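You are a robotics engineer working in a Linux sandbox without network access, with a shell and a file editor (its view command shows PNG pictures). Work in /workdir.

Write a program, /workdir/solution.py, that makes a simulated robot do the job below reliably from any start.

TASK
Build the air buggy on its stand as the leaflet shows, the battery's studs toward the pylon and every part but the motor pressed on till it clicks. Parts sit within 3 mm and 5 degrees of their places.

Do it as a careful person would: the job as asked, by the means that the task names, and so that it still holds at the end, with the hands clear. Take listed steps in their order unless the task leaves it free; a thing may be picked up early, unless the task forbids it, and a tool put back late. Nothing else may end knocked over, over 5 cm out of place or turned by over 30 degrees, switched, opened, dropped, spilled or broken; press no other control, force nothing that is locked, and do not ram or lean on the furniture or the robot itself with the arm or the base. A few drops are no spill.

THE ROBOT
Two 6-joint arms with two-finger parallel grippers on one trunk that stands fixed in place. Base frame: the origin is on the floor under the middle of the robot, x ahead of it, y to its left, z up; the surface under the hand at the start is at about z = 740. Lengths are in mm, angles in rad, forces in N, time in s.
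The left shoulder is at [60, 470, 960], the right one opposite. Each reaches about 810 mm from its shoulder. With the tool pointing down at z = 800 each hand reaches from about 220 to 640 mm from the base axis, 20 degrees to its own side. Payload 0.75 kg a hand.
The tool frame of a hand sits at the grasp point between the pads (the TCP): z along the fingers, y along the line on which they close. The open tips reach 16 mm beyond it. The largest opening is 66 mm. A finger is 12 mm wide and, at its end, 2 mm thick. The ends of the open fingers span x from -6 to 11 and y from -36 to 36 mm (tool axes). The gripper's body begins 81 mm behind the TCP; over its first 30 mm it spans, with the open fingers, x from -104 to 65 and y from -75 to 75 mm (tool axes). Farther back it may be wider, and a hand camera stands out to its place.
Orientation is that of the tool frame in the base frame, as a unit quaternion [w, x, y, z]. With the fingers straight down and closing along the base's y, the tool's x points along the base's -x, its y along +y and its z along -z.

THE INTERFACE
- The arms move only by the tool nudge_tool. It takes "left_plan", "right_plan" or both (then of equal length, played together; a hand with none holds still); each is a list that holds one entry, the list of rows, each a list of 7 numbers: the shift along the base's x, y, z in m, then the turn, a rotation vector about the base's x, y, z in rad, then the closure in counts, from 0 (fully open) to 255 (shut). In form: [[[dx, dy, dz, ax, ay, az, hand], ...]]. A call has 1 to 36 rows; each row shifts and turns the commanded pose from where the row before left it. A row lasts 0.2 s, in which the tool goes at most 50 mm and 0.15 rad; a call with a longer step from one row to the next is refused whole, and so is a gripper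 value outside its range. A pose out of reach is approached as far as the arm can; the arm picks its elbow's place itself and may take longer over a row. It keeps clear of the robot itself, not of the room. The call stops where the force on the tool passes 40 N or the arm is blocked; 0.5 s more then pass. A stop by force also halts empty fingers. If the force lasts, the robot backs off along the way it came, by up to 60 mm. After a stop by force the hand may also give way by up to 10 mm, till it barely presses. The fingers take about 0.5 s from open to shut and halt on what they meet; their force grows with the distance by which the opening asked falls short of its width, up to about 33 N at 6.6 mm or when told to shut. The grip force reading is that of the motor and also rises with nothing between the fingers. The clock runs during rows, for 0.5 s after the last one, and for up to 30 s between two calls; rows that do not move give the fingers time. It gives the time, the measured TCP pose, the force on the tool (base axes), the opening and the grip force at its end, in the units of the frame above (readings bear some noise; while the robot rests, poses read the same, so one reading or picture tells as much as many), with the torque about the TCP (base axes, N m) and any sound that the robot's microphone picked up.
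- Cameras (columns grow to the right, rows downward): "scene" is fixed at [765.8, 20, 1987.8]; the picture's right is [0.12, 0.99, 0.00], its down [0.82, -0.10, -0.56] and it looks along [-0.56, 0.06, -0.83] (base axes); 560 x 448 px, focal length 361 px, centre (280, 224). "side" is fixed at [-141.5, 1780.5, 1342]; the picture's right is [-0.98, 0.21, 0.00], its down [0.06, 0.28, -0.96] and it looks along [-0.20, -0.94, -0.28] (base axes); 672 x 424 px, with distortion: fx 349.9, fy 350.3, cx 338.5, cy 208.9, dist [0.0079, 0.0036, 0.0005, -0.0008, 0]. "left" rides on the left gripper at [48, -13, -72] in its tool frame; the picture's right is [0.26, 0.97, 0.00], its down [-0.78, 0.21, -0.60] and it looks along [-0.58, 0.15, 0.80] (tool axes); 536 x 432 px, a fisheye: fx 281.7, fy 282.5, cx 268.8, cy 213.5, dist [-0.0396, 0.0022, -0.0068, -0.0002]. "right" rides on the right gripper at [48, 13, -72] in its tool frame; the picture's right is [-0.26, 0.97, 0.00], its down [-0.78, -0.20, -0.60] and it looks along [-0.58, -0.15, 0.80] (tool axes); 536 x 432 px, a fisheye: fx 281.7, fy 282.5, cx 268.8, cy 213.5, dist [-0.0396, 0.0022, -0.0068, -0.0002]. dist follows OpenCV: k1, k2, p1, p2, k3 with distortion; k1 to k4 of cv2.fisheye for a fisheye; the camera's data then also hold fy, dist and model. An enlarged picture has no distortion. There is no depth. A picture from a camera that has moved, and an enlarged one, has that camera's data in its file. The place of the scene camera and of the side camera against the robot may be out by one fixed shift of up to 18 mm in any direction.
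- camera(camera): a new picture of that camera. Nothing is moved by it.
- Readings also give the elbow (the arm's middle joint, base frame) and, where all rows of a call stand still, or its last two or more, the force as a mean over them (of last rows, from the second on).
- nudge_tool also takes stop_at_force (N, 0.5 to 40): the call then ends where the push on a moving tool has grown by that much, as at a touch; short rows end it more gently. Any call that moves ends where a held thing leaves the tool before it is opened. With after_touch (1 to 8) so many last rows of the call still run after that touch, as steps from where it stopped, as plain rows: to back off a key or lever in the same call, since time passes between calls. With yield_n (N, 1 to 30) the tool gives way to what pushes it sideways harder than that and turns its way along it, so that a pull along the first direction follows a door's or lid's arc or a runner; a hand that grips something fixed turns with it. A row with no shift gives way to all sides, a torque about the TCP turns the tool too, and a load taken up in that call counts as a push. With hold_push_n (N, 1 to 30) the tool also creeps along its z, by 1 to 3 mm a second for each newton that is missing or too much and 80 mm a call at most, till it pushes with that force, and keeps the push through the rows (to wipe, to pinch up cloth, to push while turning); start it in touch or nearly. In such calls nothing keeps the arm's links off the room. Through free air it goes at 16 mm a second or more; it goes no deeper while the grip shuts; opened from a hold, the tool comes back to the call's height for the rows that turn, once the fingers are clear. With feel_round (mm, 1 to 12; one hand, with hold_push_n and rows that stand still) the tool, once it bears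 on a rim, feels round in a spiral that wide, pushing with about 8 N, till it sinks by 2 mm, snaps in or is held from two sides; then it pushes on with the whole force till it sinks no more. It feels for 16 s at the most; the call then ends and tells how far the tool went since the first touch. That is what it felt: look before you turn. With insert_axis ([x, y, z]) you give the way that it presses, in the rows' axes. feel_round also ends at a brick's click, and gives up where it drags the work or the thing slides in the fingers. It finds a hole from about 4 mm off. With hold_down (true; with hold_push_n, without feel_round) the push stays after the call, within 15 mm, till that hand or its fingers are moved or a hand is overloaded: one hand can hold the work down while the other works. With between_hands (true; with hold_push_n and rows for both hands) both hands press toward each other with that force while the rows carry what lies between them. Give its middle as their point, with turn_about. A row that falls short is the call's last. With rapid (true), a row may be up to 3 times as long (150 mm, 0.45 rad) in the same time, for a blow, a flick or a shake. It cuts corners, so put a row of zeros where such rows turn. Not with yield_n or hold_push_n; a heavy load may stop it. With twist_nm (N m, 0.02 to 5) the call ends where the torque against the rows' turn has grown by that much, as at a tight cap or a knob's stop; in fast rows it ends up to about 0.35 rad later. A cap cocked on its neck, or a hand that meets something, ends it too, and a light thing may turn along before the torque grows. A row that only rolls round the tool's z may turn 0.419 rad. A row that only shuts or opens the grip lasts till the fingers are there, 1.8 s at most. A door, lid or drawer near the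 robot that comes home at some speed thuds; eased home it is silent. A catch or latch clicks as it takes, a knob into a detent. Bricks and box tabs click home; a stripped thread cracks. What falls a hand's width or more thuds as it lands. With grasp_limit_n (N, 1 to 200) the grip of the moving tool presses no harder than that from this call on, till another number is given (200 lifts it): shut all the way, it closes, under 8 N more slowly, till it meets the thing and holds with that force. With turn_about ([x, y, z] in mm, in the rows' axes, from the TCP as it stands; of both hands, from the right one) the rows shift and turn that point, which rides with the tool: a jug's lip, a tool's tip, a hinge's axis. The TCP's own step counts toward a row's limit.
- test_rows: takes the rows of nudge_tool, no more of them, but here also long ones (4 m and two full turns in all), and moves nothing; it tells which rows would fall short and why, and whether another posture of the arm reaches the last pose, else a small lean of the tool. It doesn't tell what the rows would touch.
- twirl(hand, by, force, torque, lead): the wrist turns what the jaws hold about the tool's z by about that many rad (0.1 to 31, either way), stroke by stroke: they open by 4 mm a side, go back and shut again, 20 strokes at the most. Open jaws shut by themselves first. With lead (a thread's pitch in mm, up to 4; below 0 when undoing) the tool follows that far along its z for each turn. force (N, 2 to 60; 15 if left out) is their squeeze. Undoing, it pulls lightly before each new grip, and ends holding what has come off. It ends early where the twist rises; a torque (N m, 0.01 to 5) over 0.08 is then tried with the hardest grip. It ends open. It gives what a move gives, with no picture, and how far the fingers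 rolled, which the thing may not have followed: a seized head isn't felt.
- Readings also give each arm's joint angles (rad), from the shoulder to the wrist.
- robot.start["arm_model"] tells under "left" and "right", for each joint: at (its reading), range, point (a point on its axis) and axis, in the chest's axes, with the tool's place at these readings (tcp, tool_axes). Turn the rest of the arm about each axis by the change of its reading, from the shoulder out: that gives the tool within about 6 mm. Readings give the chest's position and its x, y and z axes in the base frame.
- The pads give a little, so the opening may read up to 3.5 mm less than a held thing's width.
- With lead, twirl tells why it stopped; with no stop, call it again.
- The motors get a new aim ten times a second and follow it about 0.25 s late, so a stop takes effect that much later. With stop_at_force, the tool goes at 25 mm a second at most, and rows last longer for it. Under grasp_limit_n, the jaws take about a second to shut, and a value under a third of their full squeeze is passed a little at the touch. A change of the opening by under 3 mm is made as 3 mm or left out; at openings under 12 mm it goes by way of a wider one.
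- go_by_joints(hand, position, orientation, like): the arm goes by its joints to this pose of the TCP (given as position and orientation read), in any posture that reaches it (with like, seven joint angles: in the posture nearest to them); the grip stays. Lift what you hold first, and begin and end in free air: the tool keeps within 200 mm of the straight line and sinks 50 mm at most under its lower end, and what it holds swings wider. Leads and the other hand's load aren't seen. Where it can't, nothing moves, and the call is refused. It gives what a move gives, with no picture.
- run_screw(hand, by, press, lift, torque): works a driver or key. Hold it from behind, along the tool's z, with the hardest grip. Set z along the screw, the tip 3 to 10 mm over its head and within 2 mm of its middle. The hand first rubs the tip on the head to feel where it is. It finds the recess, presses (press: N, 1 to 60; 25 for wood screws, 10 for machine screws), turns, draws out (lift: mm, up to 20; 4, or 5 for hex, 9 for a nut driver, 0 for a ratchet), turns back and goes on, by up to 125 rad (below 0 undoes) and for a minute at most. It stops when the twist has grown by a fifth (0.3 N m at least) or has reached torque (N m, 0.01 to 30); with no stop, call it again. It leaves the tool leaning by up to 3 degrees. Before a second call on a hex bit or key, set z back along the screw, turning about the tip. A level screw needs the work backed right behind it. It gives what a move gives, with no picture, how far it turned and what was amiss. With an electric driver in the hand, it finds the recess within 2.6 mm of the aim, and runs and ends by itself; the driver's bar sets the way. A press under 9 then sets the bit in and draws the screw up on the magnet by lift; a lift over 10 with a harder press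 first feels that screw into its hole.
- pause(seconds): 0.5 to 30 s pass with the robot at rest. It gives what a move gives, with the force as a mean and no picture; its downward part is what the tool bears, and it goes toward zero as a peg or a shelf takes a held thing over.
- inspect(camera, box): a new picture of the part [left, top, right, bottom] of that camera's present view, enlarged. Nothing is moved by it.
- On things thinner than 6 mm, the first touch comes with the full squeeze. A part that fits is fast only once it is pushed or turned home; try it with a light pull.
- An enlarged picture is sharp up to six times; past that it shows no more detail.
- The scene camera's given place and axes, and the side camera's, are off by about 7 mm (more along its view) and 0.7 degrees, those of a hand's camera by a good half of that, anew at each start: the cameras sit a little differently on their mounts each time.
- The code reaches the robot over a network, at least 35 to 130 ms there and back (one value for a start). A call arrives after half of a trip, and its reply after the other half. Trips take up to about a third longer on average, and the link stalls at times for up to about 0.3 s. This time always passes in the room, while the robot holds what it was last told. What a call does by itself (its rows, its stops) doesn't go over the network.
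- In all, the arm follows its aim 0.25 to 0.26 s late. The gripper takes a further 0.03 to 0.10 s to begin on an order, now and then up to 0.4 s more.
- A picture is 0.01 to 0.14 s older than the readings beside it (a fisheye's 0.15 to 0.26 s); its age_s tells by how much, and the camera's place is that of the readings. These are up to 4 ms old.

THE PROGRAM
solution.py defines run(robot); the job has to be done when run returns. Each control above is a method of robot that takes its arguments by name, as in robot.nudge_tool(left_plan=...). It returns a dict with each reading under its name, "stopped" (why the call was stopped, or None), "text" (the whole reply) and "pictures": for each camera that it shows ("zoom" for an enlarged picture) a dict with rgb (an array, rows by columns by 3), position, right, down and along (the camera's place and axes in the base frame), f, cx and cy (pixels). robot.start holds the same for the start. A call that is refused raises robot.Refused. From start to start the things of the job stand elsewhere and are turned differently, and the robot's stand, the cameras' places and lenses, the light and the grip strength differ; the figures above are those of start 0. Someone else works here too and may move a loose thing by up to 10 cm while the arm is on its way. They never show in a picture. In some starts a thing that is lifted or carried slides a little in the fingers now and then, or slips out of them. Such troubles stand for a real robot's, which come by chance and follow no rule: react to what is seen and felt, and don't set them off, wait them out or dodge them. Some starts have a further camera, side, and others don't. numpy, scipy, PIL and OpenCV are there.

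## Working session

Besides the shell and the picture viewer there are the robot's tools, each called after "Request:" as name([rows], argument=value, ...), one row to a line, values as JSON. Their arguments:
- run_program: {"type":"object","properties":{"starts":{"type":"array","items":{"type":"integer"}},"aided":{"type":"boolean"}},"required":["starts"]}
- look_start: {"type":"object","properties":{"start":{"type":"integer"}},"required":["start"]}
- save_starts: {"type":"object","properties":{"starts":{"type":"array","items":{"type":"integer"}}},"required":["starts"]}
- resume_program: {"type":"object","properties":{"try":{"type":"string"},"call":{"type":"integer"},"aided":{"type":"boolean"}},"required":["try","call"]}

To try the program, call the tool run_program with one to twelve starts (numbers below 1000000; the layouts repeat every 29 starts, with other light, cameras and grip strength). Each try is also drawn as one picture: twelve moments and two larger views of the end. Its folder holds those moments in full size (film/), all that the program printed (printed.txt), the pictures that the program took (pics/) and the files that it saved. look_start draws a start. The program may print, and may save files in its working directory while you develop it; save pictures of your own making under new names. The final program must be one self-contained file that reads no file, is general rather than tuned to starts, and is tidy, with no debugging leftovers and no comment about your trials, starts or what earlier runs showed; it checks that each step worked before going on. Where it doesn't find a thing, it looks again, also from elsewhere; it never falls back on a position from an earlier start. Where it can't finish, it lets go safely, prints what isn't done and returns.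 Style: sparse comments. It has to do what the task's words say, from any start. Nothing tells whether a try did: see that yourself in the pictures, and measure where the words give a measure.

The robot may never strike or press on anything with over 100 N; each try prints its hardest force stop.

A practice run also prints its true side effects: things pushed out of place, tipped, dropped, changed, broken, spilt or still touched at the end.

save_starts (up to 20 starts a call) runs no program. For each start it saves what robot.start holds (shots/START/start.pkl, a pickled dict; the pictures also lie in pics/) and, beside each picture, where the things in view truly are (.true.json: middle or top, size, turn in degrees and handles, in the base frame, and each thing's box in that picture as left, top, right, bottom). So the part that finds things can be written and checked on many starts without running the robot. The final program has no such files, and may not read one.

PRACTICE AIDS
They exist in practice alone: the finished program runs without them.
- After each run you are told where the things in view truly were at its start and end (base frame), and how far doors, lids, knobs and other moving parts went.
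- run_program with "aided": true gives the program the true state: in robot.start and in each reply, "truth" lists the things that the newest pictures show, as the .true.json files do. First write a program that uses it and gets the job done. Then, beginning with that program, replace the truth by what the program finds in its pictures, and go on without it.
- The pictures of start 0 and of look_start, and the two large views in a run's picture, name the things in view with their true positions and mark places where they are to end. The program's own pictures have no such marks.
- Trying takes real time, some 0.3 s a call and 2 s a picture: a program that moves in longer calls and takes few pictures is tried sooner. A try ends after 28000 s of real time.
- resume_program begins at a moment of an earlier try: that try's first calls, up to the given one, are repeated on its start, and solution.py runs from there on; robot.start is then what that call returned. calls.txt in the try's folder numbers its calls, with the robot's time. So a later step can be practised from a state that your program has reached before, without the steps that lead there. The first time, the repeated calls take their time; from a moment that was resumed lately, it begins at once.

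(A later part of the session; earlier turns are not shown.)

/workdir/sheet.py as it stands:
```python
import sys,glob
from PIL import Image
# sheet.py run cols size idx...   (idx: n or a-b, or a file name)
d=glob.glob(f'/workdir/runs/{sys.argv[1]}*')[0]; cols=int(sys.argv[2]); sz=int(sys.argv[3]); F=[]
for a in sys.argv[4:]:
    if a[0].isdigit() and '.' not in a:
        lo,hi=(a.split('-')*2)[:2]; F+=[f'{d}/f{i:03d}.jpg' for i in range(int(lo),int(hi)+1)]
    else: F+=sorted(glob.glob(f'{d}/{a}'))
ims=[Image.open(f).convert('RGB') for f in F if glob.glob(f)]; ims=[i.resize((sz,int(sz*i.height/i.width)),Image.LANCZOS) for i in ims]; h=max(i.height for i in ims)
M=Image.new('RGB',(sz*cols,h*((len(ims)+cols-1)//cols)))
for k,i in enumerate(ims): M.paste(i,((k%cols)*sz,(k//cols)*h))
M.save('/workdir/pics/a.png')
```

Request:
run_program(starts=[0])

```text
start 0: the program crashed; ended at 404 s after 185 calls; force stops 0; side effects: bug wheel is still touched; picture: runs/013_start0/film.png
truly, at the start (base frame, mm): buggy motor middle [450.0, -130.0, 780.0], turned 0.0 degrees; buggy wheel middle [335.0, 277.0, 786.0], turned -90.0 degrees; buggy wheel middle [335.0, 201.0, 786.0], turned -90.0 degrees; buggy wheel middle [397.0, 277.0, 786.0], turned -90.0 degrees; buggy wheel middle [397.0, 201.0, 786.0], turned -90.0 degrees; motor pylon middle [520.0, -140.0, 791.0], turned -90.0 degrees; motor clamp middle [450.0, -215.0, 773.0], turned -90.0 degrees; buggy propeller middle [520.0, -220.0, 785.0], turned -90.0 degrees; purple block battery middle [375.0, -145.0, 774.0], turned -90.0 degrees; buggy cab middle [500.0, 240.0, 788.0], turned -90.0 degrees; roof beacon middle [385.0, -225.0, 783.0], turned -90.0 degrees; buggy switch middle [315.0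, -140.0, 780.0], turned -90.0 degrees; buggy bumper middle [320.0, -215.0, 772.0], turned 0.0 degrees; front right axle middle [398.0, -33.0, 787.0], turned to 0.0 degrees (shut 0.0, open 360.0); buggy chassis middle [430.0, 18.0, 795.0], turned -90.0 degrees; rear right axle middle [398.0, 83.0, 787.0], turned to 0.0 degrees (shut 0.0, open 360.0)
truly, at the end (base frame, mm): buggy motor middle [438.0, -137.0, 780.0], turned 1.0 degrees; buggy wheel middle [317.0, 269.0, 786.0], turned -89.0 degrees; buggy wheel middle [318.0, 193.0, 786.0], turned -89.0 degrees; buggy wheel middle [466.0, 83.0, 786.0], turned -92.0 degrees; buggy wheel middle [380.0, 194.0, 786.0], turned -89.0 degrees; motor pylon middle [508.0, -146.0, 791.0], turned -89.0 degrees; motor clamp middle [439.0, -222.0, 773.0], turned -89.0 degrees; buggy propeller middle [509.0, -225.0, 785.0], turned -89.0 degrees; purple block battery middle [363.0, -153.0, 774.0], turned -89.0 degrees; buggy cab middle [483.0, 234.0, 788.0], turned -89.0 degrees; roof beacon middle [374.0, -233.0, 783.0], turned -89.0 degrees; buggy switch middle [302.0, -149.0, 780.0], turned -89.0 degrees; buggy bumper middle [309.0, -223.0, 772.0], turned 1.0 degrees; rear left axle middle [445.0, 77.0, 787.0], turned to -1.6 degrees (shut 0.0, open 360.0); rear right axle middle [380.0, 75.0, 787.0], turned to -0.0 degrees (shut 0.0, open 360.0); buggy chassis middle [415.0, 12.0, 795.0], turned -88.0 degrees
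truly, parts that move: front right axle turns from 0 (shut) to 360 (open) degrees: 0 at the start, 0 to 0 on the way, 0 at the end; rear right axle turns from 0 (shut) to 360 (open) degrees: 0 at the start, 0 to 0 on the way, -0 at the end; front left axle turns from 0 (shut) to 360 (open) degrees: -0 at the start, -0 to -0 on the way, -0 at the end; rear left axle turns from 0 (shut) to 360 (open) degrees: -0 at the start, -1.8 to -0 on the way, -1.6 at the end
Traceback (most recent call last):
  File "solution.py", line 1258, in run
    b.mount(arm, place)
    ~~~~~~~^^^^^^^^^^^^
  File "solution.py", line 1219, in mount
    arm.bear(force * way, carry(part.at, kind.shape.middle))
    ~~~~~~~~^^^^^^^^^^^^^^^^^^^^^^^^^^^^^^^^^^^^^^^^^^^^^^^^
  File "solution.py", line 690, in bear
    self.send(np.linspace(self.aim, aim, 3)[[1, 2, 2, 2]])
    ~~~~~~~~~^^^^^^^^^^^^^^^^^^^^^^^^^^^^^^^^^^^^^^^^^^^^^
  File "solution.py", line 634, in send
    raise Stopped(f'the {self.name} arm was stopped: {reply["stopped"]}')
<run_path>.Stopped: the left arm was stopped: stopped in row 4 (left hand): the arm was blocked; the commanded pose is now the measured one
```

```bash
cd /workdir && cat runs/013_start0/log.txt | cut -c1-200
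```

```text
[74 p23 83s] left [ -5.74   0.16  -5.57   7.99 -23.66  13.39] [ 60.01 469.56 960.23] [ 48.24 -13.98 -78.23] [  0.78 -15.92  -0.71  -0.8   -1.68   2.08]
[74 p23 83s] right [ 17.42  -1.41  -3.58 -54.52 -14.83  31.37] [  59.99 -469.56  959.77] [ 49.13  10.07 -71.27] [  1.06 -20.32  -9.53  -1.82   1.31   5.93]
[74 p23 83s] [434.11  23.13 798.63] [-0.12 -0.11 -0.14]
[78 p24 88s] found wheel 0.71 [339.89 200.36 787.61] [-0.06  0.11 -0.22]
[78 p25 88s] found wheel 0.65 [340.   276.18 787.54] [-0.08  0.16 -0.13]
[78 p26 89s] found wheel 0.75 [401.55 200.33 787.53] [-0.08  0.27 -0.24]
[78 p27 90s] found wheel 0.72 [401.8  276.13 787.27] [-0.03  0.2  -0.14]
[78 p28 91s] found cab 0.92 [505.21 238.5  765.71] [-0.07 -0.14 -0.19]
[83 p43 102s] found battery 0.82 [ 379.43 -147.29  766.96] [-0.24 -0.26 -0.27]
[83 p46 103s] found beacon 0.63 [ 388.81 -227.36  778.17] [-0.25 -0.66 59.13]
[83 p48 104s] found switch 0.84 [ 319.05 -142.34  778.19] [ -0.31  -0.45 179.81]
[83 p49 105s] found motor 0.56 [ 454.26 -137.57  781.59] [-0.38 -0.01 -0.4 ]
[83 p50 106s] found bumper 0.88 [ 323.81 -217.26  765.81] [ -0.37   0.06 -90.2 ]
[83 p51 106s] found pylon 0.73 [ 524.86 -142.68  766.02] [ -0.17  -0.03 179.77]
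[83 p52 107s] found clamp 0.78 [ 453.13 -218.04  767.43] [ -1.    -0.06 179.78]
[83 p53 108s] found propeller 0.55 [ 524.26 -218.13  778.16] [ 52.05 -90.5  -90.56]
[83 p53 108s] []
[83 p53 109s] plan wheel [0.8] ('left', array([-0.18, -0.  , -0.98]), array([-0.98,  0.  ,  0.18]), np.int64(42), array([470.96,  81.02, 788.58]))
[85 p54 112s] see wheel 0.73 [ 0.7  -0.33 -0.1   0.19 -0.18  0.1 ]
[98 p54 116s] at grip [-0.43 -0.04  0.28 -0.06 -0.21 -0.04]
[98 p55 117s] see wheel 0.64 [ 0.19  0.24 -0.03  0.11  0.07  0.08]
[99 p55 117s] shut 40.70 42
[100 p55 119s] lifted [ 0.25 -0.45  0.26 -0.   -0.    0.  ] [-1.3 -0.5 -3.5]
[101 p56 120s] held wheel 0.68 [ 0.53 -0.24 -0.77  0.02 -0.23  0.05] [0.05 0.06 0.17 1.34 0.08 0.1 ] 40.70
[102 p57 123s] buggy 0.81 [ 0.29 -0.24  0.28  0.05  0.11 -0.01] [0.04 0.04 0.07 0.09 0.14 0.04]
[102 p58 124s] held wheel 0.63 [ 0.04 -0.01 -0.09 -0.01 -0.05  0.04] [0.05 0.09 0.16 1.34 0.09 0.11] 40.70
[105 p59 127s] buggy 0.80 [ 0.2   0.02  0.2   0.12  0.17 -0.01] [0.04 0.03 0.07 0.08 0.15 0.04]
[105 p60 128s] held wheel 0.64 [-0.01 -0.03  0.   -0.04 -0.02  0.  ] [0.05 0.08 0.16 1.33 0.09 0.1 ] 40.70
[116 p60 133s] hover False 11.82 [-0.   -0.27  0.42] [-0.03  0.42  0.07] [ 6.8 -3.5 -1.6]
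[117 p60 133s] in 11.05 [-0.   -0.6   0.26] [-0.1   0.17  0.1 ] [ 2.7 -1.8 -1.5] [ -1.91 -13.64   7.15  -5.97   1.62  -1.2 ]
[118 p60 134s] in 10.65 [-0.   -0.18  0.05] [-0.08  0.07  0.02] [ 4.3 -2.6 -0.8] [ -2.52 -14.97  10.22  -7.44   2.03  -0.37]
[119 p60 134s] in 9.54 [-0.   -0.37  0.34] [-0.08 -0.11 -0.04] [ 8.4 -4.7 -1.1] [ -3.26 -15.16   9.41  -7.19   3.06   0.31]
[120 p60 135s] in 8.62 [0.   0.04 0.25] [-0.12 -0.21 -0.05] [ 6.4 -3.9 -1.6] [ -3.43 -17.13  12.76  -8.12  -3.09   3.99]
[121 p60 136s] in 8.28 [-0.   -0.3   0.27] [-0.09 -0.19 -0.27] [ 9.3 -4.6 -1.8] [ -4.78 -17.35  12.26  -7.4    0.27   7.69]
[122 p60 137s] in 8.01 [-0.   -0.71  0.22] [ 0.31 -0.24 -0.17] [ 6.8 -3.6 -3.7] [ -8.97 -18.42  10.85   1.07   1.86   1.62]
[123 p60 137s] in 8.19 [-0.   -0.93  0.39] [ 0.08  0.14 -0.22] [ 8.7 -5.  -2. ] [-10.97 -17.62   8.56   1.11   4.3    0.76]
[124 p60 138s] in 8.09 [-0.   -1.05  0.27] [ 0.03  0.18 -0.18] [ 6.4 -2.7 -3.5] [-13.1  -17.47   7.89   0.52   7.13  -0.21]
[124 p61 139s] held wheel 0.63 [ 0.    0.01 -0.02 -0.04 -0.   -0.03] [0.05 0.09 0.16 1.34 0.09 0.1 ] 40.70
[125 p61 140s] bear 3 7.89 [-0.   -1.26  0.08] [-0.02  0.14 -0.21] [ 4.81 -0.33 -1.9 ] 0
[126 p61 141s] bear 6 7.84 [-0.   -1.39  0.4 ] [-0.2   0.28 -0.32] [12.7  -2.63 -0.54] 0
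[127 p61 142s] bear 9 7.34 [-0.   -1.41  0.32] [-0.34  0.38 -0.14] [13.98 -1.12 -0.68] 0
[128 p61 143s] bear 12 7.10 [-0.   -1.31  0.38] [-0.5   0.6  -0.17] [18.41 -1.44 -0.92] 0
[129 p61 144s] bear 15 6.64 [-0.   -1.14  0.41] [-0.62  0.74 -0.04] [21.85 -1.77 -1.27] 0
[130 p61 145s] bear 18 4.85 [-0.   -0.71  0.67] [-0.9   1.09  0.34] [21.29  1.14  0.08] 0
[131 p61 147s] TEXT left joints allow a turn about the tool's z of: [3.142, -2.793] | stops so far: 1 | stopped in row 4 (left hand): the arm was blocked; the commanded pose is now the measured one
```

```bash
cd /workdir && python sheet.py 013 3 530 54 55 58 59 61 11; ls runs/013_start0/film
```

```text
00_0s.png
01_28s.png
02_58s.png
03_84s.png
04_106s.png
05_133s.png
06_161s.png
07_193s.png
08_244s.png
09_301s.png
10_356s.png
11_404s.png
```

View /workdir/pics/a.png

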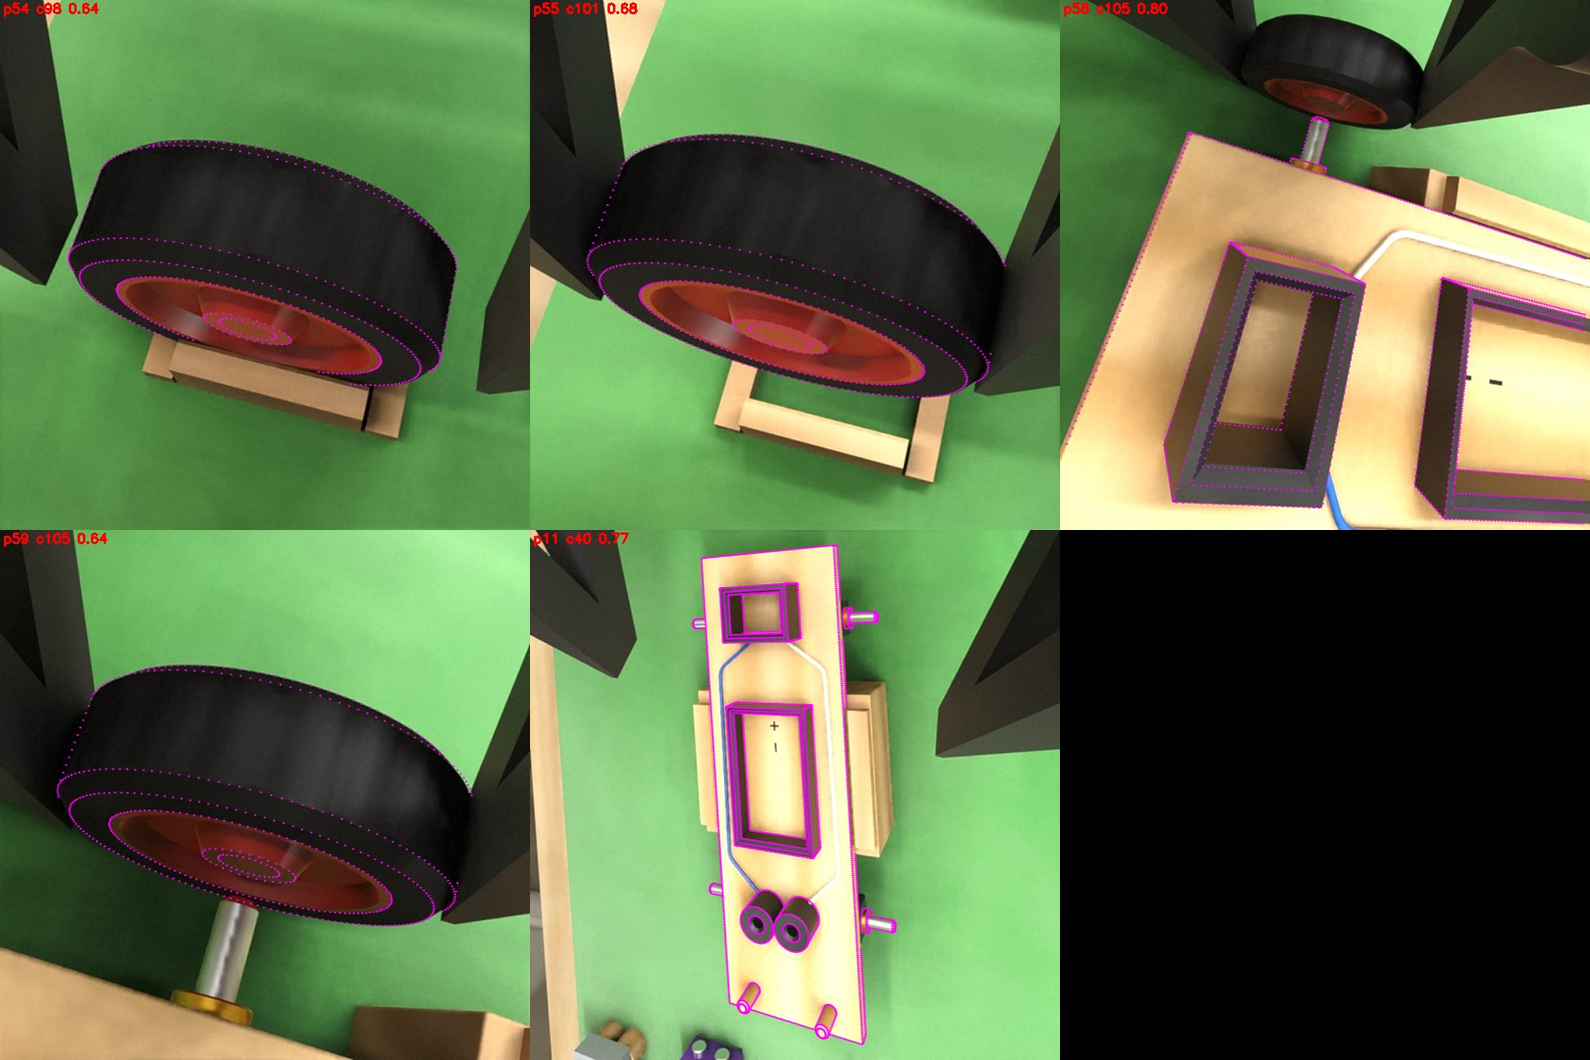

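View /workdir/runs/013_start0/film.png

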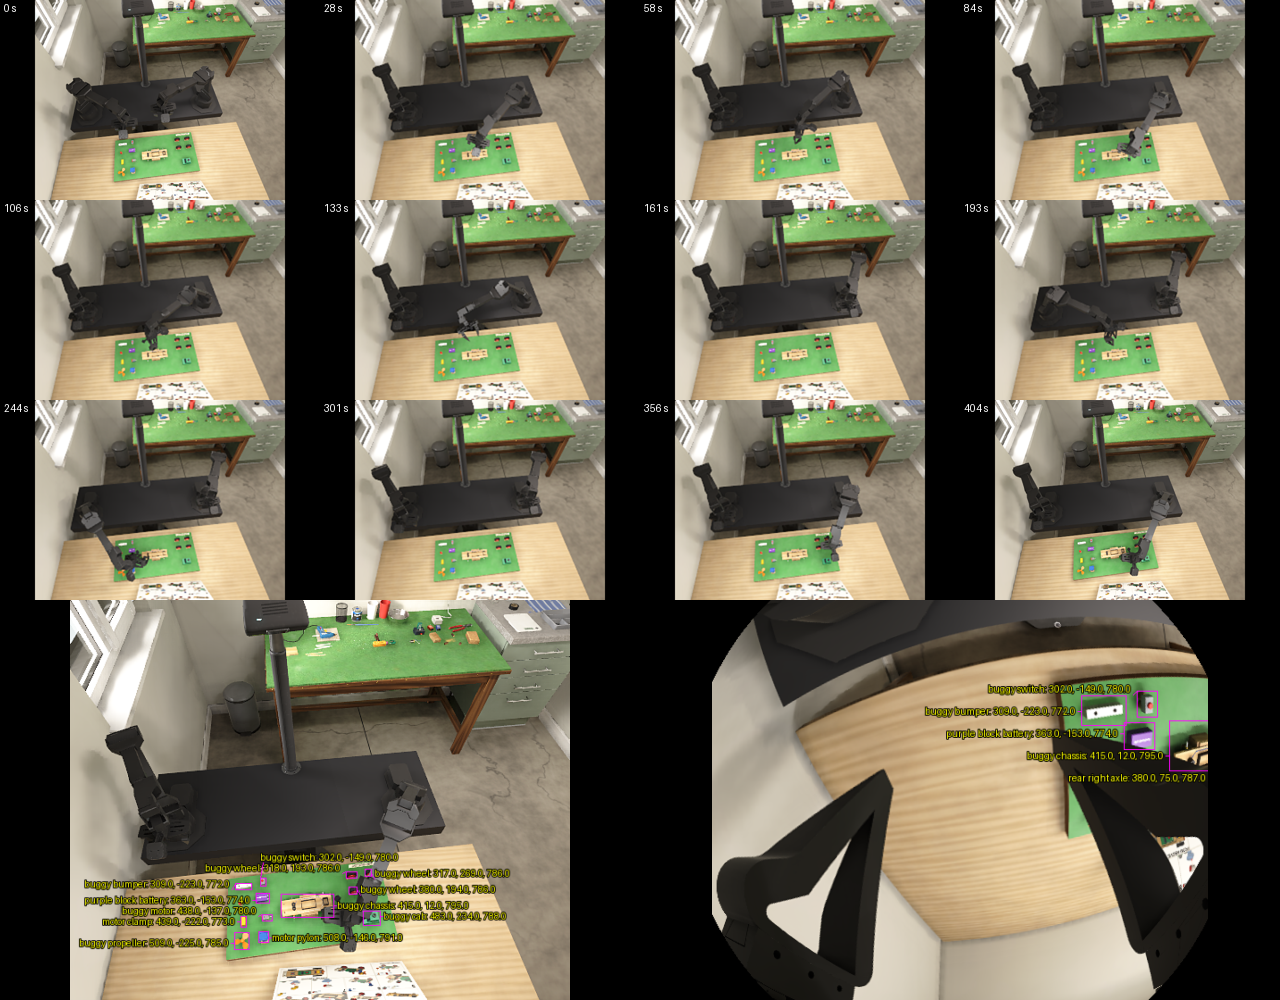

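```bash
cd /workdir && ls dev && wc -l dev/*.py
```

```text
a_geom.py
b_vision.py
base0.py
build.py
c_models.py
camfits.pkl
chviews.pkl
chviews2.pkl
d_kin.py
dims.py
e_arm.py
f_plan.py
fit_cab.py
fit_ch.py
fit_fing.py
fit_parts.py
fit_pp.py
g_scene.py
h_job.py
id1.py
id2.py
id3.py
id4.py
id5.py
id6.py
id7.py
id8.py
lib.py
survey1.py
t2.py
t3.py
t4.py
t5.py
tri.py
z_debug.py
   222 dev/a_geom.py
   145 dev/b_vision.py
    50 dev/base0.py
     8 dev/build.py
   149 dev/c_models.py
    42 dev/d_kin.py
    29 dev/dims.py
   158 dev/e_arm.py
   141 dev/f_plan.py
    16 dev/fit_cab.py
    16 dev/fit_ch.py
    48 dev/fit_fing.py
    55 dev/fit_parts.py
    33 dev/fit_pp.py
   233 dev/g_scene.py
   168 dev/h_job.py
    20 dev/id1.py
    14 dev/id2.py
    16 dev/id3.py
    29 dev/id4.py
    16 dev/id5.py
    11 dev/id6.py
     9 dev/id7.py
    14 dev/id8.py
    26 dev/lib.py
    24 dev/survey1.py
    41 dev/t2.py
    28 dev/t3.py
    42 dev/t4.py
    31 dev/t5.py
    51 dev/tri.py
    18 dev/z_debug.py
  1903 total
```

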